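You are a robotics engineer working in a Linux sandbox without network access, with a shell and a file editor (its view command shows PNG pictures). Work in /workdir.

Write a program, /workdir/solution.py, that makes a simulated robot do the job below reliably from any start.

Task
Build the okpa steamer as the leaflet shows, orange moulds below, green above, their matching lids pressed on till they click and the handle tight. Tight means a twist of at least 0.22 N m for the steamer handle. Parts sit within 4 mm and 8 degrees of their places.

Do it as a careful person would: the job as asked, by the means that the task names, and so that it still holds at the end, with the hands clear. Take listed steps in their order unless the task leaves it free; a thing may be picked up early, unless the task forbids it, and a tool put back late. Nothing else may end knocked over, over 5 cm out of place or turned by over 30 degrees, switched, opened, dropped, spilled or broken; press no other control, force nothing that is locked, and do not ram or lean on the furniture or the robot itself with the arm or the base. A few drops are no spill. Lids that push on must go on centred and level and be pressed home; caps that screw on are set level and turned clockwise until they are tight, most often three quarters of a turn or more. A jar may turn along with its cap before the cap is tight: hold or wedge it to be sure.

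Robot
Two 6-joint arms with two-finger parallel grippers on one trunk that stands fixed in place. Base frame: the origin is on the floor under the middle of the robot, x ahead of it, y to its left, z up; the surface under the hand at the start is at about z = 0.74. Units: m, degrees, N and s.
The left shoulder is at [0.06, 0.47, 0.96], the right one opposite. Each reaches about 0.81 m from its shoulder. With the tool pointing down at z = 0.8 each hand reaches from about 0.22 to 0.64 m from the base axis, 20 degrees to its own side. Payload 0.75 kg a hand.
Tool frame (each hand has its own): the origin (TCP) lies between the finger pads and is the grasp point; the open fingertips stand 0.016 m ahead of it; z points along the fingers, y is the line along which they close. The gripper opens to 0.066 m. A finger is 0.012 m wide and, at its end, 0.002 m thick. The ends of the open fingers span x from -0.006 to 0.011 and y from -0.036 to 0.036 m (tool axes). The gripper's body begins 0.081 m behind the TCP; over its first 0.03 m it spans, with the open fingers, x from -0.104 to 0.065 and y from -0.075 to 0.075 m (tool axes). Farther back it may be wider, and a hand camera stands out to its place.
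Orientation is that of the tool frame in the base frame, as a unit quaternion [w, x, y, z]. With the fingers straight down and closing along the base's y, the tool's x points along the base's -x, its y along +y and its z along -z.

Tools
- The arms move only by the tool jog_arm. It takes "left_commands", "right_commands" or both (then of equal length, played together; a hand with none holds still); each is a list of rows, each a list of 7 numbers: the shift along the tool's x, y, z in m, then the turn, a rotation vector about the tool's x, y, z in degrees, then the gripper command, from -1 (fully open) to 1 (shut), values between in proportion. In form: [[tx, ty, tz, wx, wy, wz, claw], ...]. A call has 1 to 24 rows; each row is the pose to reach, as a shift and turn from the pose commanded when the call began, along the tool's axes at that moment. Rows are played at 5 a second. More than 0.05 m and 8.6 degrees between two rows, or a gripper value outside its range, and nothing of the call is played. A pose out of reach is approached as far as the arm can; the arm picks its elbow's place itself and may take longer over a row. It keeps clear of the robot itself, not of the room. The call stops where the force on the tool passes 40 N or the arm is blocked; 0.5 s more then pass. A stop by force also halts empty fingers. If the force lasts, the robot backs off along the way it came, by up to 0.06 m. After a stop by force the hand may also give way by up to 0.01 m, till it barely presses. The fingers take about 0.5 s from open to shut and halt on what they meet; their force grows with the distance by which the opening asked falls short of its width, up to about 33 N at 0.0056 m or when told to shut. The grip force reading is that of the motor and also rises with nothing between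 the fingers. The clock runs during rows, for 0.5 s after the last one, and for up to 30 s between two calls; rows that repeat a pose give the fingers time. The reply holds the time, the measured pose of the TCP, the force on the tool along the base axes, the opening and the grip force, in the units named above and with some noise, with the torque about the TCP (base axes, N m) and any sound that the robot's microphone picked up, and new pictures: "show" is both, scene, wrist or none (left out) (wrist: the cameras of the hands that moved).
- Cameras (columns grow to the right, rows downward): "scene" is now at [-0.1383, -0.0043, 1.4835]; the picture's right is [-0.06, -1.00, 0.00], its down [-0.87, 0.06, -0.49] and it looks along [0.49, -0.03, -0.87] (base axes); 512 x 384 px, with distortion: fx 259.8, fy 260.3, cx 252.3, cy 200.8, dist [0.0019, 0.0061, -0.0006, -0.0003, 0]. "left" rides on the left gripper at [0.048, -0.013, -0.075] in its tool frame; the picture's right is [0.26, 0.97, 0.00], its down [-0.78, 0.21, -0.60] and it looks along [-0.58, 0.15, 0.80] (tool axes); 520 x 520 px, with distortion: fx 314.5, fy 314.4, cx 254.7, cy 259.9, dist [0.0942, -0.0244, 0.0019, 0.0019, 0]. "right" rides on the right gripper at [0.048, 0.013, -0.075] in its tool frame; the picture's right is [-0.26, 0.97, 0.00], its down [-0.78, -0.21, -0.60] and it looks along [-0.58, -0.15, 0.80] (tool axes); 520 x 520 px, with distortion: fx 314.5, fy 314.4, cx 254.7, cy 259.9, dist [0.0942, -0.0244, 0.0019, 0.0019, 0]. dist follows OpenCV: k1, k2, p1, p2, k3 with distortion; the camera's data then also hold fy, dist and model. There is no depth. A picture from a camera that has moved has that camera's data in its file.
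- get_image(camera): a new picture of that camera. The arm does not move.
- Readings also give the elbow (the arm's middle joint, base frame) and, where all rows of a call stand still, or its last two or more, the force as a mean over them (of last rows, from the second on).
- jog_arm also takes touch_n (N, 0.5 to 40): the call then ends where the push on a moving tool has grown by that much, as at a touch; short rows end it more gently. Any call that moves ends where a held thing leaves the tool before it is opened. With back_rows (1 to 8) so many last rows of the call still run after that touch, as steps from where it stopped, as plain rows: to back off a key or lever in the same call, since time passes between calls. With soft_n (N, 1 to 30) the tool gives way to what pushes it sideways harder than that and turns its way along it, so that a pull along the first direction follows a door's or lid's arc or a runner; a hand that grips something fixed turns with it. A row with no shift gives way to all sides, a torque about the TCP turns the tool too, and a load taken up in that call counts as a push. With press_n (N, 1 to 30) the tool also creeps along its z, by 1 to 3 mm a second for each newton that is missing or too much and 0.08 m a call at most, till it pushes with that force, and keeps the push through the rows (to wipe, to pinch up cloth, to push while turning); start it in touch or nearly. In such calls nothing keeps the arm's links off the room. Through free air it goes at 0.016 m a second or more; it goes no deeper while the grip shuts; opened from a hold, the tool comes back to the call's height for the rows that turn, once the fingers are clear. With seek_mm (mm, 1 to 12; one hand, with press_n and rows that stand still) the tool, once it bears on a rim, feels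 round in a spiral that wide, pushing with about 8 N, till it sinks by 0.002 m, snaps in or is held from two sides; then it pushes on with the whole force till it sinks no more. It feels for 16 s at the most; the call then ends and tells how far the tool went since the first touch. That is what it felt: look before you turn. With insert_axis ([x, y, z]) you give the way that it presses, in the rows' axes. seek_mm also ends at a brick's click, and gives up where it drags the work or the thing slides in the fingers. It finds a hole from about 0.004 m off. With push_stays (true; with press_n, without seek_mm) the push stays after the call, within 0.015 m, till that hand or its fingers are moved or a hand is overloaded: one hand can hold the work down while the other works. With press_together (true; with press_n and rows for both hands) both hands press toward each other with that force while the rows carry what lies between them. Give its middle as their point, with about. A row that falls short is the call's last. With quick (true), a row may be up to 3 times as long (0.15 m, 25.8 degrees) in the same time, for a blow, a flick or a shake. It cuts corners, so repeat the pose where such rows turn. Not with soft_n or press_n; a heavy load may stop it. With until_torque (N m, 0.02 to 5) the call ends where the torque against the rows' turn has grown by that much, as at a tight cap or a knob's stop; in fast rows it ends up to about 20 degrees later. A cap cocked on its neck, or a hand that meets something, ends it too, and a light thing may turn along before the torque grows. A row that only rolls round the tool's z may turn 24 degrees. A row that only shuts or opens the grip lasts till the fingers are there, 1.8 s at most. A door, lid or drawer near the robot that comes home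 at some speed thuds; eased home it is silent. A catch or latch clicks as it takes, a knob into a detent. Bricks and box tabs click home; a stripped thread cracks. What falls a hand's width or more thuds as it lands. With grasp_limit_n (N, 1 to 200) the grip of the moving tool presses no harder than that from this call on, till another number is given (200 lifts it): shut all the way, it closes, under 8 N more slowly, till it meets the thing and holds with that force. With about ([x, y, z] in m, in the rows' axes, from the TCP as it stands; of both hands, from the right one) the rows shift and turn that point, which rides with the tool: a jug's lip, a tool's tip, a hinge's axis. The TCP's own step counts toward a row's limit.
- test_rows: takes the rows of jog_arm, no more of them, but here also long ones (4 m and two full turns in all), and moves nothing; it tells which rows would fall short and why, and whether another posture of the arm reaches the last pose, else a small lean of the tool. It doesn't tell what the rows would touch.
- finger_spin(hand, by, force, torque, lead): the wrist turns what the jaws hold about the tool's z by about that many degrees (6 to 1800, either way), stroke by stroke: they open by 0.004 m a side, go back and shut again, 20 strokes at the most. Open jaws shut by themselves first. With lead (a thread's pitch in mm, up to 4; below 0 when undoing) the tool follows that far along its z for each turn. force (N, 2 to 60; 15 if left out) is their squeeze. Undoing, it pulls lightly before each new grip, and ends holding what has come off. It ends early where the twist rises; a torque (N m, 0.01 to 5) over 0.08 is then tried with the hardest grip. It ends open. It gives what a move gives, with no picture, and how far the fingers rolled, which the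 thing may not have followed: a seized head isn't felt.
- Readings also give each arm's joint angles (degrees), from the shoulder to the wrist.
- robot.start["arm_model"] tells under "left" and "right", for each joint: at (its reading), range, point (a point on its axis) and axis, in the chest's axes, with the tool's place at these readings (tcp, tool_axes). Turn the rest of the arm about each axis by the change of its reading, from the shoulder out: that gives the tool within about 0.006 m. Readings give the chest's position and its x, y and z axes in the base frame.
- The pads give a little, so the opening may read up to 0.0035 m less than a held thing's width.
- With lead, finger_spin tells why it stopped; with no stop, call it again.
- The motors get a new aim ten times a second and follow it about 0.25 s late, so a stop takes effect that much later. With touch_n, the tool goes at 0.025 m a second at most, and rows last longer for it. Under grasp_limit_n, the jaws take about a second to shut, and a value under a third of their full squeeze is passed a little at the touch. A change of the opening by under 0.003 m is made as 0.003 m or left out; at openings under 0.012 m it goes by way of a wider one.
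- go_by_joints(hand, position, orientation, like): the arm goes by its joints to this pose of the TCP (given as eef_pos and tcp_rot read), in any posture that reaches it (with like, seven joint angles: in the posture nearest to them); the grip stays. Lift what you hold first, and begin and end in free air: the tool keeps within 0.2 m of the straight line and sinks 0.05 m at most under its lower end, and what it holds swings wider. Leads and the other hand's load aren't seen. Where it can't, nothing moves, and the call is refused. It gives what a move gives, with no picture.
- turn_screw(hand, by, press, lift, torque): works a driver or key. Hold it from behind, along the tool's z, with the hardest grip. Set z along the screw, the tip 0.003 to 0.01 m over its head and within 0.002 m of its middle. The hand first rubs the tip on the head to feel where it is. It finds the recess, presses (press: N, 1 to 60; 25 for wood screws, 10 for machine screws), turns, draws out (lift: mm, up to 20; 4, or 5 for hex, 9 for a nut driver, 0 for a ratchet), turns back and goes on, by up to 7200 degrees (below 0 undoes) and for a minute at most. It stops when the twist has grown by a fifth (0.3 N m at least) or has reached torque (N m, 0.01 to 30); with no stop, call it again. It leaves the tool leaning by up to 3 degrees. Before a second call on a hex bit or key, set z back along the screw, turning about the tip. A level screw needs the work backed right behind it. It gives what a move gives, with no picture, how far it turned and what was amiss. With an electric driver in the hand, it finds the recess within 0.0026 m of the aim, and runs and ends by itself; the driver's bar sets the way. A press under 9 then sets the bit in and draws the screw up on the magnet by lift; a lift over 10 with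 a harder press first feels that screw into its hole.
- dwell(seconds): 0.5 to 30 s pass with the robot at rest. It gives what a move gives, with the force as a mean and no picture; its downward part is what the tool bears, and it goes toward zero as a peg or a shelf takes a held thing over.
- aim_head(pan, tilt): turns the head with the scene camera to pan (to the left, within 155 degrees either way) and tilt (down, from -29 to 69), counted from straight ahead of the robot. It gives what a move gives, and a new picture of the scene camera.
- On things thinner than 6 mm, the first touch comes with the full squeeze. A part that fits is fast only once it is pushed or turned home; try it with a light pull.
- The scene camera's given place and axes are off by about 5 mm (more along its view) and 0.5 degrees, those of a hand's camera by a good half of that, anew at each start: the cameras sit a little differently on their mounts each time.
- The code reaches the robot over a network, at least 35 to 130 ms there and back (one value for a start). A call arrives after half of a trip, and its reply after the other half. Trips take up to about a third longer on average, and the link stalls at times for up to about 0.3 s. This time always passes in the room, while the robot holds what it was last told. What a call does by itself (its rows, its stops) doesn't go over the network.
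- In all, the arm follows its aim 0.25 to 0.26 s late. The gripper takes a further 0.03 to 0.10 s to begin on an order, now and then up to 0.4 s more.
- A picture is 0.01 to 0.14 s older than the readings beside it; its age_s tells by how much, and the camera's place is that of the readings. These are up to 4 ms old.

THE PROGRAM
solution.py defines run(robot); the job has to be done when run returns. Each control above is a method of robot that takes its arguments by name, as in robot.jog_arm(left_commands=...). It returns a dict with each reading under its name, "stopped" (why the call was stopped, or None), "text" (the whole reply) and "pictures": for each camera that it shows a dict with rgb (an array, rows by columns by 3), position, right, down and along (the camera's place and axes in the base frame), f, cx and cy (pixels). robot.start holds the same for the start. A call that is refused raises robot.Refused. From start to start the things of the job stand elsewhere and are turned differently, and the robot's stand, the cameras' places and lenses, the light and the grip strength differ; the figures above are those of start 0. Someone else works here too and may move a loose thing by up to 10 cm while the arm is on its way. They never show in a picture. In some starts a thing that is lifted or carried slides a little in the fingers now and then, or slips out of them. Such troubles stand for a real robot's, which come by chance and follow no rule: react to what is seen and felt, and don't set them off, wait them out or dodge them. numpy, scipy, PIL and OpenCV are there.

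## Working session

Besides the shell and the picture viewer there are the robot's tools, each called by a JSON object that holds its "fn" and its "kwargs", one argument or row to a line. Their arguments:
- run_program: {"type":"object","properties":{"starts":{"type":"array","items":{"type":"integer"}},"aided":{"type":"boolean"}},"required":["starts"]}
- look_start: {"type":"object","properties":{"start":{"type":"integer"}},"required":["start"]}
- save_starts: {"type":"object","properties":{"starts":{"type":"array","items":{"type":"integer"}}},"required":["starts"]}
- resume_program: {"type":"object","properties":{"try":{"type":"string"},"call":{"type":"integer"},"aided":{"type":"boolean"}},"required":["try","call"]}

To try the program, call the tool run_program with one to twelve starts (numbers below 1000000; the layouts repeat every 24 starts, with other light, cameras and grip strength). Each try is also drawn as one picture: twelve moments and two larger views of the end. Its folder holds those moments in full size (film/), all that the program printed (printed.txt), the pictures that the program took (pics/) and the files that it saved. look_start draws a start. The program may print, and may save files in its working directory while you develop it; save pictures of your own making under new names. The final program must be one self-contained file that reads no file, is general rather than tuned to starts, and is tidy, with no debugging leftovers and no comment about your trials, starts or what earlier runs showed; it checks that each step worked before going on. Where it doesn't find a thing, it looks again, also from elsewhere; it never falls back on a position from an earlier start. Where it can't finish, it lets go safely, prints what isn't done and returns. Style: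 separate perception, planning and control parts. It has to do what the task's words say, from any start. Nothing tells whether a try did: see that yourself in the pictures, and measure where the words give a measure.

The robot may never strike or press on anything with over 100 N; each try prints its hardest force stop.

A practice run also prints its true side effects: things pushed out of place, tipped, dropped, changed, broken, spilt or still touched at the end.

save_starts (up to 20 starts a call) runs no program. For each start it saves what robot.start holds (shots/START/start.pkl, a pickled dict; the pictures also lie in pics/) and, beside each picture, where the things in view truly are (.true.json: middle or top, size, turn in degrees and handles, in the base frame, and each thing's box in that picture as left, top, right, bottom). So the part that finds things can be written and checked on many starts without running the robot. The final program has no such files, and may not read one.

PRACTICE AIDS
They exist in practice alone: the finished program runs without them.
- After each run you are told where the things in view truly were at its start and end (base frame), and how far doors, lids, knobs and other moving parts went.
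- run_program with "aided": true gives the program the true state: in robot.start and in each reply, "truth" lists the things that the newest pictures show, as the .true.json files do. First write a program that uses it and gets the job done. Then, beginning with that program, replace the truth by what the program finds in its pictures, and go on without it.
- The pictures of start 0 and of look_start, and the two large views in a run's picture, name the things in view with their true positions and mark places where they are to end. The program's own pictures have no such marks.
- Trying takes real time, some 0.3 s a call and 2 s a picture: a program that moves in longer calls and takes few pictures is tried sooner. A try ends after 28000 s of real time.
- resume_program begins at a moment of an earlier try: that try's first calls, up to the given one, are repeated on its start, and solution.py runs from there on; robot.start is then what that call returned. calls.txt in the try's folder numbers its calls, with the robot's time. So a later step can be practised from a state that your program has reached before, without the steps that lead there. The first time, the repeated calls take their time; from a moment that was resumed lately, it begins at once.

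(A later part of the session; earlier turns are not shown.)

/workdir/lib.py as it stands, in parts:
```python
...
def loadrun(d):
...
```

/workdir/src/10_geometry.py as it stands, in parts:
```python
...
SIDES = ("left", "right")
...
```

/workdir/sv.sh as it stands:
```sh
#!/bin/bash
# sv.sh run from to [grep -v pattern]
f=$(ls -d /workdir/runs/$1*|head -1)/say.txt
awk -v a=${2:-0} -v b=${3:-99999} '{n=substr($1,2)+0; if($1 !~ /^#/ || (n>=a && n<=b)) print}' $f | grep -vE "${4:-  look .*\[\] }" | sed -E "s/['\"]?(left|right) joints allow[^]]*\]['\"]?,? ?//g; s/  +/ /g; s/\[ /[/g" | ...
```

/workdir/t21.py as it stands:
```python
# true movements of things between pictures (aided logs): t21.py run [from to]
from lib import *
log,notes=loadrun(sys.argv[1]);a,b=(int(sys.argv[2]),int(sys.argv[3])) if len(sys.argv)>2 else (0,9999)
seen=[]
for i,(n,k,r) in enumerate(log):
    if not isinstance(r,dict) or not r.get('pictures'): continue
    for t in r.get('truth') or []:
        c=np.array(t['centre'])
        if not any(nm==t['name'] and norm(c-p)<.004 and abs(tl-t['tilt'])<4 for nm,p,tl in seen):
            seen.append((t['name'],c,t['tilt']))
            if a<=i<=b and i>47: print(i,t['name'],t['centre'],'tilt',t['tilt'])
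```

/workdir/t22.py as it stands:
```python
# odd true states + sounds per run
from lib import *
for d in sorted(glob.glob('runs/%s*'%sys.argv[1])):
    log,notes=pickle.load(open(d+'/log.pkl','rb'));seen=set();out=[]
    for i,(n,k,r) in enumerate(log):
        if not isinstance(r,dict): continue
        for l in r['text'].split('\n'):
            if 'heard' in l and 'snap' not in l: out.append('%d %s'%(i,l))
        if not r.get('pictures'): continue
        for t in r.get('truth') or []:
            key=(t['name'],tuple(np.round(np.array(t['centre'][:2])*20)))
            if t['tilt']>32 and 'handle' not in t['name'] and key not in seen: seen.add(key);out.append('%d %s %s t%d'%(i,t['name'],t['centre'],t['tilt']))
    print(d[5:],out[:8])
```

View /workdir/tmp/a.png

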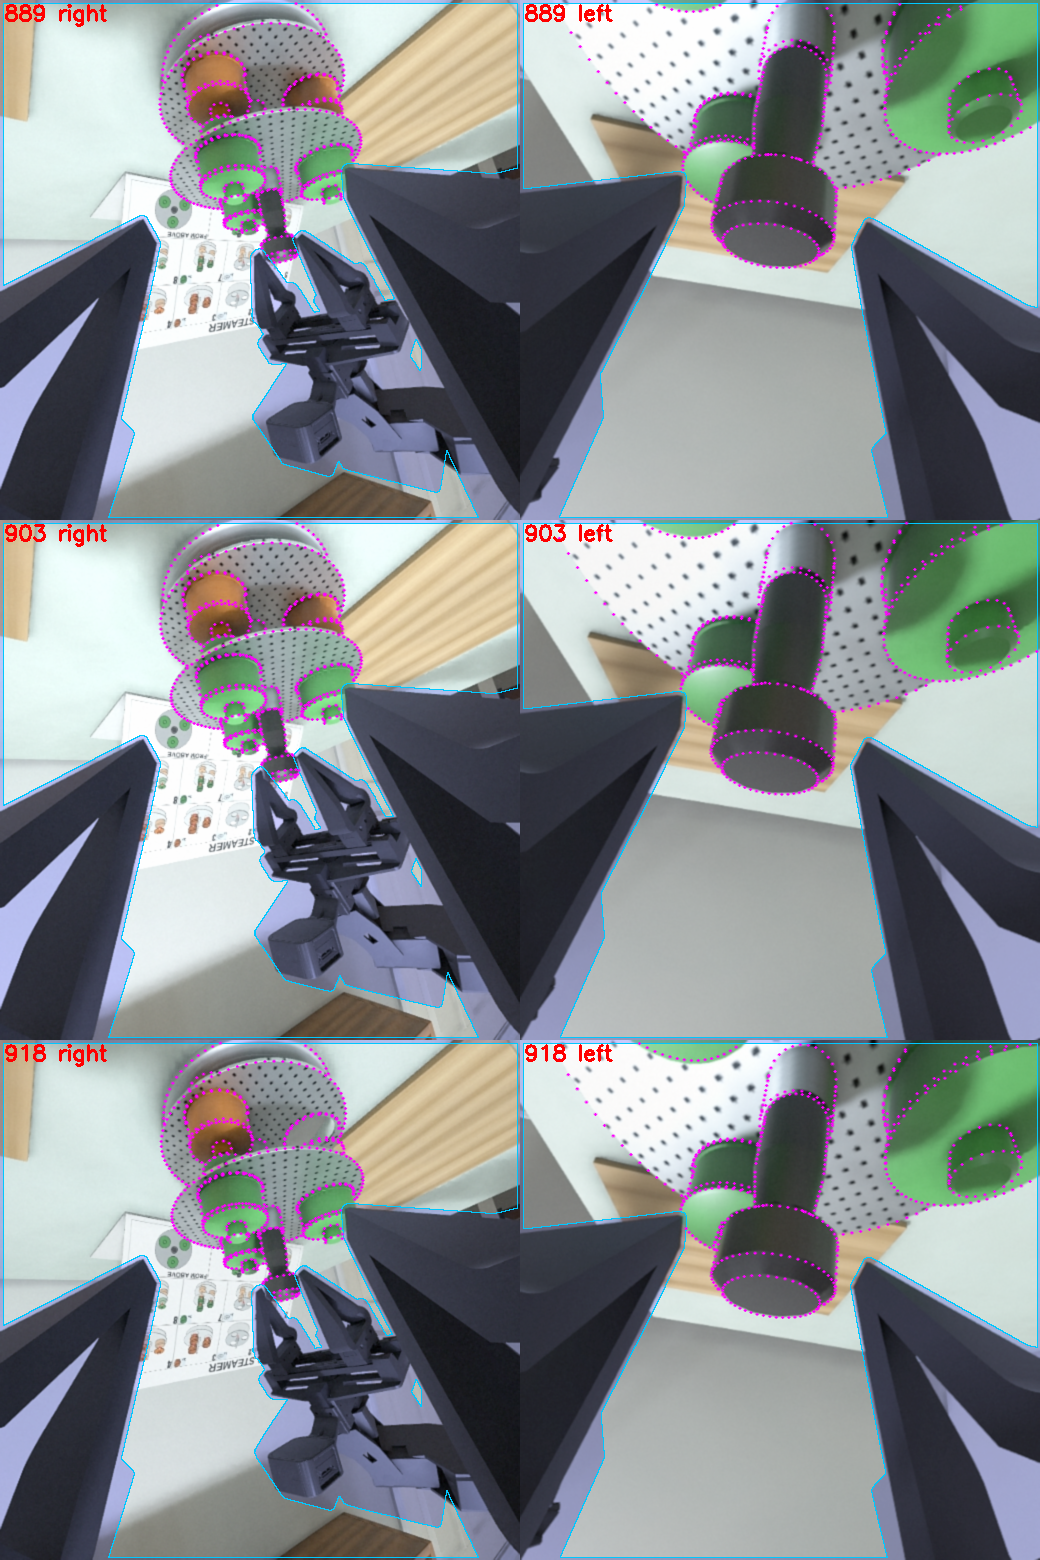

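```bash
cd /workdir; export OMP_NUM_THREADS=1 OPENBLAS_NUM_THREADS=1; cat > t23.py <<'E'
from lib import *
log,notes=loadrun(sys.argv[1]);a,b=int(sys.argv[2]),int(sys.argv[3])
for i in range(a,b):
    n,k,r=log[i]
    if not isinstance(r,dict): print(i,n,r);continue
    s=[h for h in SIDES if h+'_commands' in k or k.get('hand')==h]
    t=[l for l in r['text'].split('\n') if any(w in l for w in('heard','stop','slid','left the'))]
    print(i,n,s,{x:k[x] for x in k if 'commands' not in x and x not in('position','orientation','like')},[len(k[h+'_commands']) for h in s if h+'_commands' in k],[(np.round(r[h+'_eef_pos'],4).tolist(),r[h+'_ft_force'],round(r[h+'_grip_width'],4)) for h in s[:1]],t)
E
python t23.py 022_start215 900 912 | cut -c1-260; python t22.py 022_start215 | cut -c1-200| tail -20; python t22.py 019_start170 | cut -c1-200| tail
```

```text
900 jog_arm ['left'] {'show': 'none'} [4] [([0.5042, 0.044, 0.9493], [-10.6, 7.3, 1.9], 0.0343)] []
901 jog_arm ['left'] {'show': 'none'} [3] [([0.5042, 0.044, 0.9494], [13.9, -9.1, 4.3], 0.0343)] []
902 jog_arm ['left'] {'show': 'none'} [2] [([0.5044, 0.0444, 0.9491], [5.5, -2.6, -1.0], 0.0573)] []
903 jog_arm ['left', 'right'] {'show': 'wrist'} [1, 1] [([0.5043, 0.0444, 0.9491], [4.7, -4.0, -0.9], 0.0573)] []
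904 jog_arm ['left'] {'show': 'none'} [24] [([0.4989, 0.0456, 0.9384], [-8.6, 12.1, -0.8], 0.0573)] []
905 jog_arm ['left'] {'show': 'none'} [3] [([0.4988, 0.0461, 0.9373], [-8.0, 12.8, -1.1], 0.0573)] []
906 jog_arm ['left'] {'show': 'none'} [2] [([0.4994, 0.0454, 0.937], [-10.1, 12.5, -2.4], 0.0573)] []
907 jog_arm ['left'] {'show': 'none'} [2] [([0.4991, 0.0444, 0.9371], [-8.6, 11.3, 0.1], 0.0343)] ['heard: thud']
908 jog_arm ['left'] {'show': 'none'} [5] [([0.4984, 0.0451, 0.9378], [11.0, -14.2, 2.2], 0.0343)] []
909 jog_arm ['left'] {'show': 'none'} [4] [([0.499, 0.0455, 0.9392], [9.4, -12.1, 1.9], 0.0343)] []
910 jog_arm ['left'] {'show': 'none'} [4] [([0.4997, 0.0457, 0.9409], [9.0, -10.6, 2.6], 0.0343)] []
911 jog_arm ['left'] {'show': 'none'} [4] [([0.5006, 0.0458, 0.9424], [8.3, -10.1, 1.0], 0.0343)] []
022_start215 ['907 heard: thud', '918 orange mould [0.435, 0.219, 0.029] t91', '918 orange lid [0.442, 0.19, 0.028] t91']
019_start170 ['0 spacer tube [0.357, 0.09, 0.751] t90', '215 orange mould [0.652, -0.059, 0.769] t92', '215 orange lid [0.631, -0.08, 0.768] t92']
```

```bash
cd /workdir; export OMP_NUM_THREADS=1 OPENBLAS_NUM_THREADS=1; python t21.py 019_start170 120 230; python t23.py 019_start170 196 217 | cut -c1-200; W=150 ./sv.sh 019_start170 185 220; python t21.py 022_start215 47 560 | wc -l;  grep -n "SETBACK\|=====" runs/022_start215/say.txt | cut -c1-120
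```

```text
126 orange mould [0.545, -0.04, 0.779] tilt 0
134 orange mould [0.338, 0.256, 0.807] tilt 0
139 orange mould [0.546, 0.062, 0.93] tilt 1
142 orange mould [0.544, 0.061, 0.804] tilt 1
150 orange mould [0.546, 0.061, 0.779] tilt 0
158 orange lid [0.544, 0.167, 0.794] tilt 1
160 orange lid [0.455, 0.01, 0.918] tilt 0
163 orange lid [0.455, 0.009, 0.82] tilt 0
171 orange mould [0.455, 0.016, 0.779] tilt 0
171 orange mould [0.538, -0.046, 0.779] tilt 0
171 orange mould [0.551, 0.058, 0.779] tilt 0
171 orange lid [0.455, 0.016, 0.809] tilt 0
178 orange lid [0.631, 0.172, 0.795] tilt 1
180 orange lid [0.55, 0.058, 0.92] tilt 1
183 orange lid [0.551, 0.057, 0.818] tilt 1
191 orange mould [0.542, -0.045, 0.779] tilt 0
191 orange lid [0.548, 0.059, 0.809] tilt 0
199 orange lid [0.367, -0.033, 0.787] tilt 0
205 orange lid [0.541, -0.045, 0.927] tilt 0
208 orange lid [0.542, -0.045, 0.819] tilt 0
215 orange mould [0.652, -0.059, 0.769] tilt 92
215 orange lid [0.631, -0.08, 0.768] tilt 92
215 orange lid [0.538, -0.046, 0.809] tilt 2
215 green lid [0.722, -0.09, 0.752] tilt 0
196 jog_arm ['right'] {'show': 'none'} [3] [([0.3717, -0.0406, 0.7661], [5.1, 7.8, -4.1], 0.0399)] []
197 jog_arm ['right'] {'show': 'none'} [2] [([0.3713, -0.0407, 0.7663], [3.8, 5.6, 0.5], 0.0162)] []
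198 jog_arm ['right'] {'show': 'none'} [5] [([0.3721, -0.0399, 0.8007], [-0.1, 0.1, -5.3], 0.0162)] []
199 jog_arm ['right'] {'show': 'wrist'} [1] [([0.3722, -0.0398, 0.801], [0.0, 0.1, -4.7], 0.0162)] []
200 jog_arm ['left'] {'show': 'none'} [24] [([0.4685, 0.3205, 1.0017], [8.5, -2.8, 1.2], 0.066)] []
201 jog_arm ['left'] {'show': 'none'} [22] [([0.2996, 0.4578, 1.02], [6.5, -1.6, 2.7], 0.066)] []
202 jog_arm ['right'] {'show': 'none'} [24] [([0.4766, -0.0281, 0.9551], [-9.5, -9.4, -2.3], 0.0162)] []
203 jog_arm ['right'] {'show': 'none'} [14] [([0.5441, -0.0496, 0.9424], [8.6, 7.7, 2.5], 0.0162)] []
204 jog_arm ['left'] {'show': 'none'} [22] [([0.3414, 0.1482, 0.9822], [-2.8, 6.6, -0.7], 0.066)] []
205 jog_arm ['left', 'right'] {'show': 'wrist'} [1, 1] [([0.3416, 0.148, 0.9823], [-3.0, 6.2, -0.3], 0.066)] []
206 jog_arm ['right'] {'show': 'none'} [6] [([0.5444, -0.0516, 0.842], [1.2, 1.6, 2.1], 0.0162)] []
207 jog_arm ['right'] {'show': 'none'} [4] [([0.5458, -0.0505, 0.8341], [-9.9, -9.0, 1.4], 0.0162)] []
208 jog_arm ['left', 'right'] {'show': 'wrist'} [1, 1] [([0.3418, 0.1464, 0.9831], [-3.4, 3.3, -1.1], 0.066)] []
209 jog_arm ['right'] {'show': 'none'} [8] [([0.5452, -0.0506, 0.8235], [-10.7, -8.4, 3.9], 0.0162)] []
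210 jog_arm ['right'] {'show': 'none'} [3] [([0.5461, -0.0507, 0.8224], [-6.5, -5.2, 11.0], 0.0162)] []
211 jog_arm ['right'] {'show': 'none'} [3] [([0.5459, -0.0511, 0.8209], [-3.0, -3.1, 18.3], 0.0162)] ['heard: snap']
212 jog_arm ['right'] {'show': 'none'} [3] [([0.5456, -0.0511, 0.8214], [3.7, 1.9, -0.2], 0.0162)] []
213 jog_arm ['right'] {'show': 'none'} [2] [([0.5476, -0.052, 0.8225], [3.9, 2.4, -0.6], 0.0312)] []
214 jog_arm ['right'] {'show': 'none'} [9] [([0.5298, -0.0719, 0.8755], [11.2, 9.2, -2.3], 0.0312)] []
215 jog_arm ['left', 'right'] {'show': 'wrist'} [1, 1] [([0.3421, 0.1447, 0.9844], [-2.2, 2.7, 0.5], 0.066)] []
216 jog_arm ['left'] {'show': 'none'} [22] [([0.2999, 0.4606, 1.0202], [6.1, -0.7, 2.2], 0.066)] []
#185 pushed 8 [-0. 0.7 -1.7 0. -0.1 0. ] [2.6, -2.2, 10.0] 0.0162 []
#186 pushed 16 [0.1 1.5 -3. -0.1 -0. 0. ] [8.5, -7.6, 18.0] 0.0165 []
#187 pushed 19 [-0.4 1.7 -3.8 -0.2 0.1 0. ] [-0.1, 0.6, 21.2] 0.0162 ['heard: snap']
#191 released [-0.5 -0.3 -0.6 0.1 -0.4 0. ] True
#191 ===== orange lid right 0.5
#193 approach orange lid right lean 25 moved [0.1 -0. 0.5 -0.2 -0.1 0. ]
#196 pick err [0.4 0.4 -0.6 -0. 0. 0.1]
#197 width 0.0162
#199 grip change [0. 0.1 -0.4 0.3 -0.4 -0.1] True
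#205 hover [-0.8 0.1 117.9 0.5 0.1 -0. ]
#208 entry [0.7 -0.3 10.5 0.2 0. -0. ] [0.4 -0.2 10.2 0.2 0.1 -0. ]
#209 down [-0.4 -0.5 -0.4 -0.2 0.4 -0. ]
#210 pushed 8 [0.6 -0.6 -1.5 -0.1 0.1 0. ] [-6.5, -5.2, 11.0] 0.0162 []
#211 pushed 16 [0.4 -0.9 -3. -0. 0.2 -0. ] [-3.0, -3.1, 18.3] 0.0162 ['heard: snap']
#215 look ['l', 'r'] [('orange lid', 0)] 7
#215 released [-0.4 0.4 -0.4 0.2 -0.3 -0. ] True
#215 new survey for spacer
65
21:#139 ===== tier left 0.9
29:#150 SETBACK Setback('the arm was stopped')
32:#160 ===== tier left 0.9
48:#189 ===== orange mould left 0.0
64:#209 ===== orange mould right 0.1
80:#238 ===== orange mould left 0.5
96:#262 ===== orange lid left 0.0
113:#283 ===== orange lid left 0.2
129:#306 ===== orange lid left 1.2
146:#342 ===== spacer left 0.8
162:#364 ===== tier right 1.3
180:#396 ===== green mould right 0.9
196:#420 ===== green mould right 1.4
212:#446 ===== green mould left 1.3
228:#474 ===== green lid left 0.1
245:#501 ===== green lid right 0.1
263:#531 ===== green lid right 3.7
289:#591 ===== handle right 1.2
```

```bash
cd /workdir; wc -l src/*.py; cat src/10_geometry.py; cat src/30_world.py
```

```text
   349 src/10_geometry.py
   216 src/20_vision.py
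   452 src/30_world.py
   119 src/40_planning.py
   276 src/50_transfer.py
   205 src/60_control.py
   497 src/70_skills.py
   174 src/80_job.py
  2288 total
"""Build the okpa steamer with two arms.

The file has five sections: geometry and models, perception, planning, control, and the job itself.
Lengths are in metres and angles in radians, except in the tables of part sizes (millimetres).
A pose is a 4 x 4 matrix.  A part's own frame has its origin in the middle of its bottom and z up its axis.
"""
import copy
import itertools
from functools import lru_cache

import cv2
import numpy as np
from scipy.spatial.transform import Rotation

# ======================================================================================================
# Geometry and models
# ======================================================================================================

MM = 1e-3
DEG = np.pi / 180
UP = np.array([0.0, 0.0, 1.0])
TABLE = 0.74
NEAREST_PART = 0.24  # parts lie farther ahead than this
SURE_TABLE = 0.29  # and from here on there is table under them
BOARD = 0.009
SIDES = ("left", "right")


def opposite(side):
    return SIDES[side == "left"]


def norm(v):
    return float(np.linalg.norm(v))


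def unit(v):
    return v / np.maximum(np.linalg.norm(v, axis=-1, keepdims=True), 1e-12)


def wrap(angle, period=2 * np.pi):
    return (angle + period / 2) % period - period / 2


def skew(v):
    return np.array([[0, -v[2], v[1]], [v[2], 0, -v[0]], [-v[1], v[0], 0.0]])


def rot(vector):
    return cv2.Rodrigues(np.array(vector, float))[0]


def rotvec(R):
    return Rotation.from_matrix(R).as_rotvec()


def rot_y(a):
    c, s = np.cos(a), np.sin(a)
    return np.array([[c, 0, s], [0, 1.0, 0], [-s, 0, c]])


def rot_z(a):
    c, s = np.cos(a), np.sin(a)
    return np.array([[c, -s, 0], [s, c, 0], [0, 0, 1.0]])


def rot_between(a, b):
    """The smallest rotation that takes direction a to direction b."""
    axis = np.cross(a, b)
    angle = np.arctan2(norm(axis), a @ b)
    return rot(angle * unit(axis if norm(axis) > 1e-9 else np.cross(a, [0.6, 0.8, 0.1])))


def pose(R=np.eye(3), p=(0, 0, 0)):
    T = np.eye(4)
    T[:3, :3], T[:3, 3] = R, p
    return T


def inverse(T):
    return pose(T[:3, :3].T, -T[:3, :3].T @ T[:3, 3])


def carry(T, points):
    return points @ T[:3, :3].T + T[:3, 3]


def nudge(T, step, turn=(0, 0, 0)):
    """T shifted, and turned about its own origin, both along the outer axes."""
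    return pose(rot(turn) @ T[:3, :3], T[:3, 3] + step)


def raised(T, height):
    return nudge(T, UP * height)


def difference(A, B):
    """The shift and turn that nudge B into A."""
    return np.r_[A[:3, 3] - B[:3, 3], rotvec(A[:3, :3] @ B[:3, :3].T)]


def blend(A, B, share):
    d = difference(B, A) * share
    return nudge(A, d[:3], d[3:])


def tilt_of(T):
    return float(np.arccos(np.clip(T[2, 2], -1, 1)))


def yaw_of(T):
    return float(np.arctan2(T[1, 0] - T[0, 1], T[0, 0] + T[1, 1]))


def spread(shift, turn):
    """A covariance for a pose from the deviations of its position and its orientation."""
    return np.diag(np.r_[np.ones(3) * shift, np.ones(3) * turn] ** 2)


def turned(covariance, R):
    B = np.kron(np.eye(2), R)
    return B @ covariance @ B.T


def lever(arm):
    """How a shift and turn of a body moves a point of it, at the end of this arm."""
    return np.block([[np.eye(3), -skew(arm)], [np.zeros((3, 3)), np.eye(3)]])


def leaning(yaw, lean):
    """A tool that points down, leaning its fingers out toward yaw, and closes along the level."""
    return rot_z(yaw) @ rot_y(-lean) @ np.diag([-1.0, 1.0, -1.0])


# ---- The arms ----------------------------------------------------------------------------------------

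SHOULDER = {"left": np.array([0.06, 0.47, 0.96]), "right": np.array([0.06, -0.47, 0.96])}
UPPER_ARM = np.array([0.06, 0.0, 0.3])
UPPER_LENGTH, UPPER_BEND = np.hypot(0.06, 0.3), np.arctan2(0.06, 0.3)
FOREARM, HAND = 0.3, 0.2
JOINT_LOW = np.array([-80, -60, 28, -165, 6, -171]) * DEG
JOINT_HIGH = np.array([80, 69.5, 152, 165, 122, 171]) * DEG
TRUNK_FRONT = np.array(list(itertools.product([0.18], np.arange(-0.75, 0.76, 0.02), [0.79, 0.82, 0.85, 0.88])))
JOINT_SIGNS = {"left": np.array([-1, 1, 1, -1, 1, -1]), "right": np.ones(6)}


def forward(side, q):
    """The tool's pose at the joint angles q, and each joint's axis and a point on it."""
    R0 = rot_z(q[0])
    R1 = R0 @ rot_y(q[1])
    R2 = R1 @ rot_y(q[2])
    R3 = R2 @ rot_z(q[3])
    R5 = R3 @ rot_y(q[4]) @ rot_z(q[5])
    shoulder = SHOULDER[side]
    elbow = shoulder + R1 @ UPPER_ARM
    wrist = elbow + FOREARM * R2[:, 2]
    axes = np.array([UP, R0[:, 1], R0[:, 1], R2[:, 2], R3[:, 1], R5[:, 2]])
    return pose(R5, wrist + HAND * R5[:, 2]), axes, np.array([shoulder, shoulder, elbow, wrist, wrist, wrist])


def jacobian(side, q, point):
    """How each joint shifts and turns a point that rides with the tool."""
    _, axes, points = forward(side, q)
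    return np.vstack([np.cross(axes, point - points).T, axes.T])


def backward(side, T):
    """The joint angles, elbow up, that put the tool at T; None beyond the reach."""
    v = T[:3, 3] - HAND * T[:3, 2] - SHOULDER[side]
    c = (v @ v - UPPER_LENGTH ** 2 - FOREARM ** 2) / (2 * UPPER_LENGTH * FOREARM)
    if abs(c) > 1:
        return None
    bend = np.arccos(c)
    q0 = np.arctan2(v[1], v[0])
    q1 = np.arctan2(np.hypot(v[0], v[1]), v[2]) - UPPER_BEND
    q1 -= np.arctan2(FOREARM * np.sin(bend), UPPER_LENGTH + FOREARM * c)
    q2 = bend + UPPER_BEND
    M = (rot_z(q0) @ rot_y(q1 + q2)).T @ T[:3, :3]
    return np.array([q0, q1, q2, np.arctan2(M[1, 2], M[0, 2]), np.arccos(np.clip(M[2, 2], -1, 1)),
                     np.arctan2(M[2, 1], -M[2, 0])])


def read_joints(side, reply):
    """Joint angles from a reply, refined by its finer reading of the tool's pose."""
    q = np.delete(reply[side + "_joint angles"], 2) * JOINT_SIGNS[side] * DEG
    w, x, y, z = reply[side + "_tcp_rot"]
    read = pose(Rotation.from_quat([x, y, z, w]).as_matrix(), reply[side + "_eef_pos"])
    weight = np.array([10, 10, 10, 1, 1, 1.0])
    A = np.vstack([jacobian(side, q, read[:3, 3]) * weight[:, None], np.eye(6)])
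    b = np.r_[difference(read, forward(side, q)[0]) * weight, np.zeros(6)]
    return q + np.linalg.lstsq(A, b, rcond=None)[0]


# ---- The gripper -------------------------------------------------------------------------------------

FULL_OPENING = 0.066
CAMERA_MOUNT = {"left": pose(rot(np.array([-31.11, -24.0, 72.5]) * DEG), (0.0482, -0.0128, -0.0746)),
                "right": pose(rot(np.array([-25.64, -33.38, 100.87]) * DEG), (0.0482, 0.0128, -0.0746))}
# Blocks between two rectangles (z, x from, x to, y from, y to); a finger's y counts from its pad.
FINGER = ((16, -1.33, 8.66, 0.04, 1.69), (-45, -22.96, 20.77, 5.94, 28.53))
KNUCKLE = ((-38, -21, 26, 1, 27), (-78, -21, 26, 1, 27))
BODY = [((-77, -19, 19, -78, 78), (-102, -19, 19, -78, 78)),  # the fingers' rail
        ((-100, -32, 32, -42, 42), (-230, -36, 36, -46, 46)),  # motor and wrist
        ((-88, -105, -20, -23, 23), (-135, -105, -20, -23, 23))]  # the block on its back
CAMERA_CASE = ((-70, 30, 63, 0, 26), (-100, 20, 66, 0, 26))
PAD = np.array([0.0035, 0.0, 0.010])  # the middle of the pads' tips, where things are held


def block(near, far, side=1, gap=0.0):
    corners = [(x, side * (y + gap / MM / 2), z) for z, x0, x1, y0, y1 in (near, far)
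               for x, y in ((x0, y0), (x1, y0), (x1, y1), (x0, y1))]
    return np.array(corners) * MM


def finger_blocks(opening):
    return [block(*shape, side, opening) for shape in (FINGER, KNUCKLE) for side in (1, -1)]


def hand_blocks(side, opening):
    return finger_blocks(opening) + [block(*b) for b in BODY] + [block(*CAMERA_CASE, 1 if side == "right" else -1)]


# ---- The parts ---------------------------------------------------------------------------------------

def surface_points(outline, spacing=0.008):
    points = []
    for a, b in zip(outline[:-1], outline[1:]):
        for r, h in np.linspace(a, b, int(norm(b - a) / spacing) + 1, endpoint=False):
            angles = np.linspace(0, 2 * np.pi, int(2 * np.pi * r / max(spacing, r / 6)) + 4, endpoint=False)
            points.append(np.column_stack([r * np.cos(angles), r * np.sin(angles), h + 0 * angles]))
    points = np.vstack(points)
    return points[np.unique(np.round(points / (0.5 * spacing)), axis=0, return_index=True)[1]]


class Shape:
    """A turned part.  Of its outline (radius, height), some corners show as rings and some walls as limbs."""

    def __init__(self, outline, rings, walls, holes=()):
        self.outline = np.array(outline, float) * MM
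        self.rings, self.walls = rings, walls
        self.holes = np.array(holes).reshape(-1, 2) * MM
        self.radius, self.height = self.outline.max(axis=0)
        self.middle, self.surface = UP * self.height / 2, surface_points(self.outline)
        self.size = np.hypot(self.radius, self.height / 2)
        (r0, h0), (r1, h1) = self.outline[:-1].T, self.outline[1:].T
        h1 = np.where(h1 == h0, h0 + 1e-5, h1)
        self.slope = (r1 - r0) / (h1 - h0)
        self.base, self.low, self.high = r0 - self.slope * h0, np.minimum(h0, h1), np.maximum(h0, h1)

    def depth(self, eye, rays):
        """How far each ray from the eye goes till it meets the part."""
        start, rise = self.base + self.slope * eye[2], self.slope * rays[:, 2:]
        a = (rays[:, :2] ** 2).sum(axis=1, keepdims=True) - rise ** 2
        b = rays[:, :2] @ eye[:2, None] - start * rise
        square = b * b - a * (eye[:2] @ eye[:2] - start ** 2)
        root = np.sqrt(np.maximum(square, 0))
        t = np.stack([-b - root, -b + root]) / np.where(a == 0, 1e-12, a)
        h = eye[2] + t * rays[:, 2:]
        hit = (square > 0) & (t > 0) & (h >= self.low) & (h <= self.high)
        for x, y in self.holes:
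            hit &= np.hypot(eye[0] + t * rays[:, :1] - x, eye[1] + t * rays[:, 1:2] - y) > HOLE_RADIUS
        return np.where(hit, t, np.inf).min(axis=(0, 2))

    def contour(self, eye, step):
        """Points on the edges that the eye sees, their tangents, and on which side (if any) the part ends."""
        circles = [(0, 0, *self.outline[i]) for i in self.rings]
        circles += [(x, y, HOLE_RADIUS, PLATE) for x, y in self.holes]
        points, tangents = [], []
        for x, y, r, h in circles:
            a = np.linspace(0, 2 * np.pi, int(np.clip(2 * np.pi * r / step, 6, 110)), endpoint=False)
            points.append(np.column_stack([x + r * np.cos(a), y + r * np.sin(a), h + 0 * a]))
            tangents.append(np.column_stack([-np.sin(a), np.cos(a), 0 * a]))
        for i in self.walls:
            cosine = (self.base[i] + self.slope[i] * eye[2]) / max(np.hypot(*eye[:2]), 1e-9)
            count = int(np.clip(round((self.high[i] - self.low[i]) / step), 1, 30))
            h = self.low[i] + (np.arange(count) + 0.5) / count * (self.high[i] - self.low[i])
            r = self.base[i] + self.slope[i] * h
            for sign in (1, -1) if abs(cosine) < 1 else ():
                a = np.arctan2(eye[1], eye[0]) + sign * np.arccos(cosine)
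                points.append(np.column_stack([r * np.cos(a), r * np.sin(a), h]))
                tangents.append(np.tile([self.slope[i] * np.cos(a), self.slope[i] * np.sin(a), 1], (count, 1)))
        points, tangents = np.vstack(points), unit(np.vstack(tangents))
        sight = points - eye
        aside = 0.2 * MM * unit(np.cross(sight, tangents))
        beyond = self.depth(eye, unit(np.vstack([sight + aside, sight - aside]))).reshape(2, -1)
        seen = beyond.max(axis=0) > np.linalg.norm(sight, axis=1) - 1.2 * MM
        outward = np.isinf(beyond[0]) * 1.0 - np.isinf(beyond[1])
        return points[seen], tangents[seen], outward[seen]


class Fingers:
    """The two fingers as a shape that can be fitted to a picture."""

    def __init__(self, opening):
        self.blocks = finger_blocks(opening)[:2]
        self.middle, self.size = np.zeros(3), 0.1

    def contour(self, eye, step):
        points, tangents, outward = [], [], []
        for corners in self.blocks:
            sight = (corners - eye) @ rot_between(UP, unit(corners.mean(axis=0) - eye))
            hull = cv2.convexHull((sight[:, :2] / sight[:, 2:]).astype(np.float32), returnPoints=False)[:, 0]
            for a, b in np.sort([hull, np.roll(hull, 1)], axis=0).T:
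                if a < 4:
                    share = np.linspace(0.3, 0.7, 3) if b < 4 else np.linspace(0.03, 0.7, 20)
                    edge = corners[b] - corners[a]
                    side = np.cross(corners[a] - eye, edge) @ (corners[a] - corners.mean(axis=0))
                    points += list(corners[a] + share[:, None] * edge)
                    tangents += [unit(edge)] * len(share)
                    outward += [np.sign(side)] * len(share)
        return np.array(points), np.array(tangents), np.array(outward)


HOLE_RADIUS, HOLE_CIRCLE, PLATE = 0.0257, 0.06, 0.0016
COLLAR, BEAD, PLUG = 0.034, 0.0219, 0.0068  # the heights at which the foot bears, and a mould and a lid rest
THREAD = 0.0065  # how far the handle is screwed down
FOOT = Shape([(0, 150), (3, 150), (3.75, 149), (3.75, 132), (4.9, 128.5), (4.9, 32), (13, 32), (13, 5.6),
              (88, 3.6), (88, 0), (0, 0)], rings=[1, 6, 7, 8], walls=[2, 4, 6])
TIER = Shape([(5.35, 0), (5.35, 25), (13, 25), (13, 1.6), (95, 1.6), (95, 0), (5.35, 0)], rings=[1, 2, 3, 4],
             walls=[2], holes=[rot_z(k * 120 * DEG)[:2, 0] * HOLE_CIRCLE / MM for k in range(3)])
MOULD = Shape([(0, 3), (18.8, 3), (24.2, 23.9), (24.2, 48), (27.05, 48), (27.05, 22.9), (28.5, 22.9),
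               (28.5, 21.9), (23.5, 21.9), (21.3, 0), (0, 0)], rings=[3, 4, 6, 7, 9], walls=[4, 8])
LID = Shape([(0, 24), (8, 24), (9, 23), (8, 11), (28, 9.8), (28, 6.8), (24, 6.8), (20, 0), (0, 0)],
            rings=[2, 3, 4, 5, 7], walls=[2, 6])
SPACER = Shape([(5.3, 0), (5.3, 50), (11, 50), (11, 0), (5.3, 0)], rings=[0, 1, 2, 3], walls=[2])
HANDLE = Shape([(0, 68.6), (13.6, 68.6), (17.5, 64.7), (17.5, 50.6), (11.3, 44.7), (8.4, 44.7), (11.5, 22.4),
                (11.5, 0), (0, 0)], rings=[1, 2, 3, 7], walls=[1, 2, 3, 5, 6])

# The room that the steamer will take up once its lower tier is filled, and once its upper one is.
HALF_STEAMER = Shape([(0, 81), (69, 81), (88, 70), (88, 36), (95, 36), (95, 0)], rings=[], walls=[])
FULL_STEAMER = Shape([(0, 156), (69, 156), (88, 145), (88, 111), (95, 111), (95, 0)], rings=[], walls=[])

# Each kind of part, in the leaflet's order: its shape, the tint that sets it off, and how many there are.
KINDS = {"foot": (FOOT, None, 1), "tier": (TIER, None, 2),
         "orange mould": (MOULD, "orange", 3), "orange lid": (LID, "orange", 3), "spacer": (SPACER, None, 1),
         "green mould": (MOULD, "green", 3), "green lid": (LID, "green", 3), "handle": (HANDLE, "dark", 1)}


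def spun_like(shape, T, like):
    """T turned about its own axis, as far as the shape looks the same, to lie nearest to like."""
< truncated lines 350-527 >
...def loose(self):
        return [part for part in self.lying_about() if not part.built]

    def foreseen(self, part):
        """The world as it will be at this part's turn: the steamer grown, and the earlier parts gone."""
        later, steamer, order = copy.copy(self), copy.copy(self.foot), list(KINDS).index
        steamer.shape = FULL_STEAMER if order(part.kind) > order("spacer") else HALF_STEAMER
        later.parts = [steamer] + [other for other in self.parts if other.built or other.shape is TIER
                                   or order(other.kind) >= order(part.kind)]
        return later

    def with_tier_at(self, point):
        """The world with room kept free for a tier."""
        other, tier = copy.copy(self), Part("tier", None)
        other.parts, tier.local = self.parts + [tier], pose(p=point)
        return other

    def moulds_in(self, tier):
        return [part for part in self.built() if part.shape is MOULD and part.bearer is tier]

    def twist(self, parts):
        """How far round the post these parts stand from the orange moulds, on average."""
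        def phase(some):
            x, y, _ = np.array([part.middle - self.foot.middle for part in some]).T
            return np.exp(3j * np.arctan2(y, x)).sum()

        return np.angle(phase(parts) / phase([part for part in self.built() if part.tint == "orange"])) / 3

    def missing(self, kind):
        return [part for part in self.parts if part.kind == kind and not part.known]

    def put(self, part, local, doubt):
        """Start a part's estimate afresh."""
        part.local = local
        self.P[part.index, :] = self.P[:, part.index] = 0
        self.P[np.ix_(part.index, part.index)] = doubt

    def forget(self, part):
        part.local, part.holder, part.confirmed, part.built = None, None, False, False

    def loosen(self, parts, doubt):
        """Allow for a movement of these parts as one body, about the origin of the first."""
        G = np.zeros((len(self.P), 6))
        for part in parts:
            G[part.index] = lever(part.local[:3, 3] - parts[0].local[:3, 3])
        self.P += G @ doubt @ G.T

    def unsettle(self):
        """Allow for what a touch does to the steamer: it shifts, its tiers rock and its moulds slide."""
        leeway = {FOOT: spread(np.array([1, 1, 0]) * MM, np.array([0, 0, 1]) * DEG),
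                  TIER: spread(0.15 * MM, np.array([0.7, 0.7, 1.2]) * DEG), MOULD: spread(0.5 * MM, 0.4 * DEG)}
        for part in self.built():
            if part.shape in leeway:
                self.loosen(self.with_load(part), leeway[part.shape])

    def with_load(self, part):
        return [part] + [above for other in self.built() if other.bearer is part for above in self.with_load(other)]

    def build_in(self, part, bearer, T, play):
        """A part has gone into its seat at T, which ties it to its bearer."""
        H = self.dependence(part) - lever(T[:3, 3] - bearer.T[:3, 3]) @ self.dependence(bearer)
        noise = spread(np.array([play, play, MM]), np.array([1.5, 1.5, 60]) * DEG)
        self.update(part, H, difference(spun_like(part.shape, T, part.T), part.T), noise)
        part.built, part.bearer = True, bearer
        if part.shape is LID:
            bearer.lid = part
        if part.lid:
            self.forget(part.lid)
            self.put(part.lid, raised(part.T, MOULD.height - PLUG), spread(3 * MM, 3 * DEG))
            part.lid.confirmed = True
            self.build_in(part.lid, part, part.lid.T, play)

    def take(self, part, mounting, height):
        """The jaws have shut on a part at this height on its axis, and have centred it between them.

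        They also set it straight, but a part that was far askew may have followed only part of the way.
        """
        grip = inverse(mounting.now) @ part.T
        held = carry(grip, UP * height) * [1, 0, 1]
        askew = np.sign(grip[1, 2]) * max(abs(grip[1, 2]) - 4 * DEG, 0) / 2
        R = rot_between(grip[:3, 2], unit(unit(grip[:3, 2] * [1, 0, 1]) + [0, askew, 0])) @ grip[:3, :3]
        turns = np.array([np.r_[0, 0, 0, R[:, 2]] * 3 * DEG, np.r_[0, 0, 0, np.cross(R[:, 2], [0, askew, 0])]])
        G = lever(-R[:, 2] * height)
        self.put(part, pose(R, held - R[:, 2] * height), G @ (self.GRIP_DOUBT + turns.T @ turns) @ G.T)
        part.holder = mounting

    def let_go(self, part):
        F = np.eye(len(self.P))
        F[part.index] = self.dependence(part)
        self.P = F @ self.P @ F.T
        part.local, part.holder = part.T, None

    def dependence(self, part):
        """How a part's pose in the base frame moves with the filter's state."""
        H = np.zeros((6, len(self.P)))
        H[:, part.index] = np.eye(6)
        if part.holder:
            H[:, part.index] = np.kron(np.eye(2), part.holder.now[:3, :3])
            H[:, part.holder.index[:12]] = part.holder.sensitivity(part.holder.q, part.T[:3, 3])[:, :12]
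        return H

    def update(self, part, H, miss, noise):
        """Take in a measurement.  A part that is only a guess so far changes nothing but itself."""
        gain = np.linalg.solve(H @ self.P @ H.T + noise, H @ self.P).T
        if not part.confirmed:
            gain *= np.isin(np.arange(len(gain)), part.index)[:, None]
        change, kept = gain @ miss, np.eye(len(gain)) - gain @ H
        self.P = kept @ self.P @ kept.T + gain @ noise @ gain.T
        for mounting in self.mountings.values():
            mounting.correct(change[mounting.index])
        for other in self.known():
            other.local = nudge(other.local, *change[other.index].reshape(2, 3))

    def in_the_way(self, camera, part=None):
        back = inverse(camera)
        return [(other.shape, back @ other.T, bool(part and part.tint and part.tint == other.tint))
                for other in self.known() if other is not part]

    def observe(self, shot, parts):
        """Fit these parts in a hand camera's picture.  Tells of each that should show how well it did, or 0."""
        index = shot.mounting.index
        self.P[index, index] += (0.015 * self.FIRST_DOUBT) ** 2
        shown = {part: self.observe_part(shot, part) for part in parts}
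        return {part: seen for part, seen in shown.items() if seen is not None}

    def observe_part(self, shot, part):
        """Only a clear fit from close by may show a loose part far from where it is expected."""
        camera, shape = shot.camera, part.shape
        expected = inverse(camera) @ part.T
        middle = carry(expected, shape.middle)
        if norm(middle) > 0.55 or np.abs(middle[:2]).max() > 0.85 * middle[2] + shape.size:
            return None
        others = self.in_the_way(camera, part)
        *_, outward, share = shot.outline(shape, expected, others)
        if share < (0.2 if part.confirmed else 0.45) or len(outward) < 15:
            return None
        H = self.dependence(part)
        H[:, shot.mounting.index] -= shot.mounting.sensitivity(shot.q, part.T[:3, 3])
        doubt = H @ self.P @ H.T
        may_jump = part.confirmed and not part.built and norm(middle) < 0.26 and share > 0.4
        options = [(0, None, None, 0, 0)]
        for more in (0, resting_doubt(shape, part.T) + spread(0, 4 * DEG))[:1 + may_jump]:
            if max(option[0] for option in options) < 0.72:
                for fit in shot.locate(shape, part.tint, expected, turned(doubt + more, camera[:3, :3].T), others):
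                    miss, noise = fit.measurement(shape, camera, part.T)
                    surprise = miss @ np.linalg.solve(doubt + noise, miss)
                    needed = self.GOOD_FIT + (surprise > 30) * (0.1 if may_jump else 1)
                    note('cand',part.kind,fit.quality,fit.share,share,miss,surprise)
                    if fit.quality > needed and fit.share > 0.6 * share:
                        merit = fit.quality * min(fit.share / share, 1) ** 0.2 - 0.003 * min(surprise, 30)
                        options.append((merit, miss, noise, surprise, fit.quality))
        _, miss, noise, surprise, quality = max(options, key=lambda option: option[0])
        if miss is None:
            return 0 if share > 0.5 else None
        note('fit',shot.mounting.side,part.index[0],part.kind,bool(part.holder),quality,share,miss,surprise)
        if surprise > 30:
            self.loosen([part], spread(2 * norm(miss[:3]), 2 * norm(miss[3:])))
        self.update(part, H, miss, noise)
        return quality

    def is_free(self, shape, T):
        return all(gap(shape, T, other.shape, other.T) > 0.75 * (shape.radius + other.shape.radius)
                   for other in self.lying_about())

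    def spot(self, picture):
        """Search the scene camera's picture for missing large parts.  For the handle it only gives leads."""
        view, camera, leads = View(picture), stated_camera(picture), []
        for kind in filter(self.missing, ("foot", "tier", "handle")):
            shape = KINDS[kind][0]
            for score, T in scan(view, camera, kind, resting_poses(shape)):
                if score > 0.55 and self.missing(kind) and self.is_free(shape, T):
                    if shape is HANDLE:
                        leads.append((kind, carry(T, shape.middle)))
                    else:
                        part = self.missing(kind)[0]
                        self.put(part, T, resting_doubt(shape, T))
                        part.confirmed = True
        return leads

    def finds(self, shots, kind, rests):
        """Where a kind of part seems to be: clear finds at once, and the doubtful ones last, best first."""
        doubtful = []
        for shot in shots if rests else ():
            for score, T in scan(shot, shot.camera, kind, rests, self.in_the_way(shot.camera)):
                if score > 0.65:
                    yield T, shot
                elif score > 0.45:
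                    doubtful.append((score, T, shot))
        yield from (find[1:] for find in sorted(doubtful, key=lambda find: -find[0]))

    def search(self, shots, kinds):
        """Search pictures of the hands' cameras for missing parts: as they were laid out, and then fallen.

        Gives the finds that were not borne out but deserve a closer look, best first: (kind, point).
        """
        leads = []
        for fallen, kind in itertools.product((False, True), kinds):
            shape, tried = KINDS[kind][0], []
            for T, shot in self.finds(shots, kind, resting_poses(shape, fallen)) if self.missing(kind) else ():
                if self.is_free(shape, T) and sum(gap(shape, T, shape, other) < 0.015 for other in tried) < 2:
                    tried.append(T)
                    support = self.try_out(self.missing(kind)[0], T, sorted(shots, key=lambda other: other is not shot))
                    if not self.missing(kind):
                        break
                    if support and all(norm(carry(T, shape.middle) - point) > 0.05 for _, _, point in leads):
                        leads.append((support, kind, carry(T, shape.middle)))
        return [lead[1:] for lead in sorted(leads, key=lambda lead: -lead[0]) if self.missing(lead[1])]

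    def try_out(self, part, T, shots):
        """Take a find for true if the pictures agree on it, and it stays at its height.  Gives its best fit."""
        level, margin = lowest(part.shape, T), 0.15 if part.tint in ("orange", "green") else 0.42
        for _ in range(2):
            self.put(part, T, resting_doubt(part.shape, T))
            votes, good = {}, []
            for shot in shots:
                if len(votes) <= 2 * len(good) + 1:
                    votes.update((shot, quality) for quality in self.observe(shot, [part]).values())
                    good = list(filter(None, votes.values()))
            rests = min(level, TABLE) - 0.012 < lowest(part.shape, part.T) < max(level, TABLE + BOARD) + 0.01
            agreed = len(good) >= 0.6 * len(votes) and sum(good) > self.GOOD_FIT * len(good) + margin
            note('try',part.kind,part.T,list(votes.values()),rests)
            part.confirmed = agreed and rests and part.middle[0] > NEAREST_PART
            if part.confirmed or not good:
                break
            T, shots = part.T, sorted(shots, key=lambda shot: -votes.get(shot, 0))
        if not part.confirmed:
            self.forget(part)
        return max(good, default=0)

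    def follow_steamer(self, shots):
        """Search pictures for the steamer's top tier, or its bare foot, and move all its parts along."""
        steamer = self.built()
        top = max((part for part in steamer if part.shape in (FOOT, TIER)), key=lambda part: part.T[2, 3])
        for shot in shots:
            for _, T in scan(shot, shot.camera, top.kind, resting_poses(top.shape), level=top.T[2, 3]):
                if gap(top.shape, T, top.shape, top.T) < 0.16:
                    before = [part.local for part in steamer]
                    shift = pose(rot_z(yaw_of(spun_like(top.shape, T, top.T))), np.r_[T[:2, 3], top.T[2, 3]])
                    shift = shift @ inverse(pose(rot_z(yaw_of(top.T)), top.T[:3, 3]))
                    for part in steamer:
                        part.local = shift @ part.local
                    self.loosen(steamer, spread((0.008, 0.008, 0), (0, 0, 4 * DEG)))
                    votes = [vote for other in shots for vote in self.observe(other, steamer).values()]
                    if np.count_nonzero(votes) >= max(2, 0.6 * len(votes)):
                        return True
                    for part, local in zip(steamer, before):
                        part.local = local
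        return False


class Shot(View):
    """A picture that a hand's camera has just taken, with the hands blanked out."""

    def __init__(self, world, side, picture):
        super().__init__(picture)
        self.mounting = world.mountings[side]
        self.q, self.shown = self.mounting.q, {}
        for hand in world.mountings.values():
            for corners in finger_blocks(hand.width) if hand.side == side else hand_blocks(hand.side, hand.width):
                self.hide(carry(inverse(self.camera) @ hand.now, corners))

    @property
    def camera(self):
        return self.mounting.tool(self.q) @ self.mounting.camera


def stated_camera(picture):
    U, _, V = np.linalg.svd(np.column_stack([picture["right"], picture["down"], picture["along"]]))
    return pose(U @ V, picture["position"])



class Tabletop(View):
    """The scene camera's picture, asked where the table is bare and flat."""

    def __init__(self, picture):
        super().__init__(picture)
        self.back = inverse(stated_camera(picture))
        gx, gy = gradients(cv2.GaussianBlur(np.log(self.rgb + 14), (0, 0), 1.0))
        self.steps = np.sqrt((gx * gx + gy * gy).sum(axis=2))

    def bare(self, point, radius):
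        patch = point + surface_points(np.array([[0, 0], [radius + 0.015, 0]]), 0.004)
        return np.percentile(sample(self.steps, self.project(carry(self.back, patch))[None]), 97) < 0.04
```

```bash
cd /workdir; sed -n 1,180p src/30_world.py
```

```text
def resting_poses(shape, fallen=False):
    """How a shape may rest about the origin of a level top: as it was laid out, or else after a fall."""
    def lying(height, slope, count):
        return [pose(rot_z(2 * np.pi * k / count), UP * height) @ pose(rot_y(np.pi / 2 - slope * DEG))
                @ pose(p=-shape.middle) for k in range(count)]

    if shape is HANDLE:
        return [] if fallen else lying(0.0157, 7.3, 14) + [pose()]
    if not fallen:
        return [pose(rot_z(k * 15 * DEG)) for k in range(8 if shape is TIER else 1)]
    if shape is SPACER:
        return lying(shape.radius, 0, 14)
    if shape is MOULD:
        return lying(0.028, 0, 10) + [pose(rot_y(np.pi), UP * shape.height)]
    return lying(0.015, -55, 8) if shape is LID else []


def dropped(shape, T):
    """How a part that is let go on its edge comes to rest."""
    if tilt_of(T) > 45 * DEG:
        return T
    return pose(rot_between(T[:3, 2], UP) @ T[:3, :3], np.r_[T[:2, 3], lowest(shape, T)])


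def scan(view, camera, kind, rests, others=(), level=TABLE + BOARD / 2):
    """All the places at a level where this kind of part seems to rest: (score, pose), best first."""
    shape, tint, _ = KINDS[kind]
    back, spacing, found = inverse(camera), 0.07, []
    faint = 0.12 + np.median(view.tints[tint]) if tint else 0
    for x in np.arange(0.28, 0.8, spacing):
        for y in np.arange(-0.70, 0.71, spacing):
            middle = carry(back, np.array([x, y, level + 0.015]))
            u, reach = view.project(middle), int(0.62 * spacing * view.focal[0] / norm(middle))
            column, row = np.maximum(u - reach, 0).astype(int)
            window = np.s_[row:max(int(u[1]) + reach, 0), column:max(int(u[0]) + reach, 0)]
            tinted = view.free[window] > 0
            if tint:
                tinted &= view.tints[tint][window] > faint
            if not 0.05 < middle[2] or reach > 90 or reach < 26 * (shape.size < 0.03) or not tinted.any():
                continue
            tries = [(*view.slide(shape, tint, back @ pose(p=(x, y, level)) @ rest, reach), rest) for rest in rests]
            score, T, rest = max(tries, key=lambda t: t[0])
            sight = carry(camera @ T, shape.middle) - camera[:3, 3]
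            offset = carry(rest, shape.middle)
            place = camera[:3, 3] + sight * (level + offset[2] - camera[2, 3]) / sight[2] - offset
            if score > 0.12 and NEAREST_PART < place[0] + offset[0] < 0.8:
                found.append((score, pose(p=place) @ rest))
    best, rated = [], []
    for _, T in sorted(found, key=lambda f: -f[0]):
        if len(best) < 10 and all(gap(shape, T, shape, other) > shape.radius for other in best):
            best.append(T)
    for T in best:
        score, slid = view.slide(shape, tint, back @ T, 4)
        fit = view.fit(shape, tint, slid, turned(resting_doubt(shape, T), back[:3, :3]), (4, 3, 2, 2), others)
        if fit and fit.share > 0.6:
            rated.append(((score + fit.quality) / 2, camera @ fit.T))
    return sorted(rated, key=lambda f: -f[0])


def gap(shape, T, other, place):
    """The level distance between the middles of two parts."""
    return norm((carry(T, shape.middle) - carry(place, other.middle))[:2])


def resting_doubt(shape, T):
    """How sure the pose of a part is that has only just been spotted on the table."""
    if shape is FOOT:
        return spread((0.012, 0.012, 0.002), (0.15 * DEG, 0.15 * DEG, 1 * DEG))
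    if shape is TIER:
        return spread((0.012, 0.012, 0.003), (1.5 * DEG, 1.5 * DEG, 6 * DEG))
    if shape in (SPACER, HANDLE) and tilt_of(T) < 45 * DEG:
        return spread((0.012, 0.012, 0.005), 2 * DEG)
    return spread((0.012, 0.012, 0.005), 11 * DEG)


class Part:
    """A part of the steamer.  Its local pose is in the base frame, or in the tool's frame while it is held."""

    def __init__(self, kind, index):
        self.kind, self.index = kind, index
        self.shape, self.tint, _ = KINDS[kind]
        self.local = self.holder = self.bearer = self.lid = None
        self.confirmed = self.built = False

    @property
    def known(self):
        return self.local is not None

    @property
    def T(self):
        return self.holder.now @ self.local if self.holder else self.local

    @property
    def middle(self):
        return carry(self.T, self.shape.middle)


class Mounting:
    """How an arm differs from its readings: joint offsets, the seat of its base, the seat of its camera."""

    def __init__(self, side, index):
        self.side, self.index = side, index
        self.offsets, self.base, self.camera = np.zeros(6), pose(p=SHOULDER[side]), CAMERA_MOUNT[side]
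        self.frame = pose()
        self.q, self.width = np.zeros(6), FULL_OPENING

    def read(self, reply):
        self.q, self.width = read_joints(self.side, reply), reply[self.side + "_grip_width"]

    @property
    def now(self):
        return self.tool(self.q)

    def correct(self, change):
        self.offsets = self.offsets + change[:6]
        self.base = nudge(self.base, change[6:9], change[9:12])
        self.camera = nudge(self.camera, change[12:15], change[15:])
        self.frame = self.base @ pose(p=-SHOULDER[self.side])

    def tool(self, q):
        return self.frame @ forward(self.side, q + self.offsets)[0]

    def joints(self, T):
        """The readings at which the tool truly is at T; None where the arm cannot go."""
        q = backward(self.side, inverse(self.frame) @ T)
        if q is not None:
            q = q - self.offsets
            if np.all(q > JOINT_LOW) and np.all(q < JOINT_HIGH):
                return q
        return None

    def sensitivity(self, q, point):
        """How a point that rides with the camera moves with each of the eighteen errors."""
        tool = self.tool(q)
        eye = (tool @ self.camera)[:3, 3]
        return np.hstack([jacobian(self.side, q + self.offsets, point), lever(point - self.base[:3, 3]),
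                          lever(point - eye) @ np.kron(np.eye(2), tool[:3, :3])])


class World:
    """The poses of the parts and the errors of both arms, kept together in one Kalman filter."""

    FIRST_DOUBT = np.r_[np.array([1.2, 0.7, 0.7, 2.5, 2.5, 2.5]) * DEG, [3 * MM] * 3, [0.4 * DEG] * 3,
                        [0.4 * MM] * 3, [0.15 * DEG] * 3]
    GRIP_DOUBT = spread(np.array([2.5, 0.7, 2.5]) * MM, np.array([1.5, 5, 1.5]) * DEG)
    GOOD_FIT = 0.55

    def __init__(self):
        self.mountings = {side: Mounting(side, np.arange(18) + 18 * k) for k, side in enumerate(SIDES)}
        kinds = [kind for kind, (_, _, count) in KINDS.items() for _ in range(count)]
        self.parts = [Part(kind, np.arange(6) + 36 + 6 * k) for k, kind in enumerate(kinds)]
        self.foot = self.parts[0]
        self.P = np.diag(np.r_[self.FIRST_DOUBT, self.FIRST_DOUBT, np.ones(6 * len(kinds))] ** 2)

    def read(self, reply):
        for mounting in self.mountings.values():
            mounting.read(reply)

    def known(self):
        return [part for part in self.parts if part.known]

    def lying_about(self):
        return [part for part in self.known() if not part.holder]

    def built(self):
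        return [part for part in self.parts if part.built]

    def loose(self):
        return [part for part in self.lying_about() if not part.built]

    def foreseen(self, part):
        """The world as it will be at this part's turn: the steamer grown, and the earlier parts gone."""
        later, steamer, order = copy.copy(self), copy.copy(self.foot), list(KINDS).index
        steamer.shape = FULL_STEAMER if order(part.kind) > order("spacer") else HALF_STEAMER
        later.parts = [steamer] + [other for other in self.parts if other.built or other.shape is TIER
                                   or order(other.kind) >= order(part.kind)]
        return later

    def with_tier_at(self, point):
```

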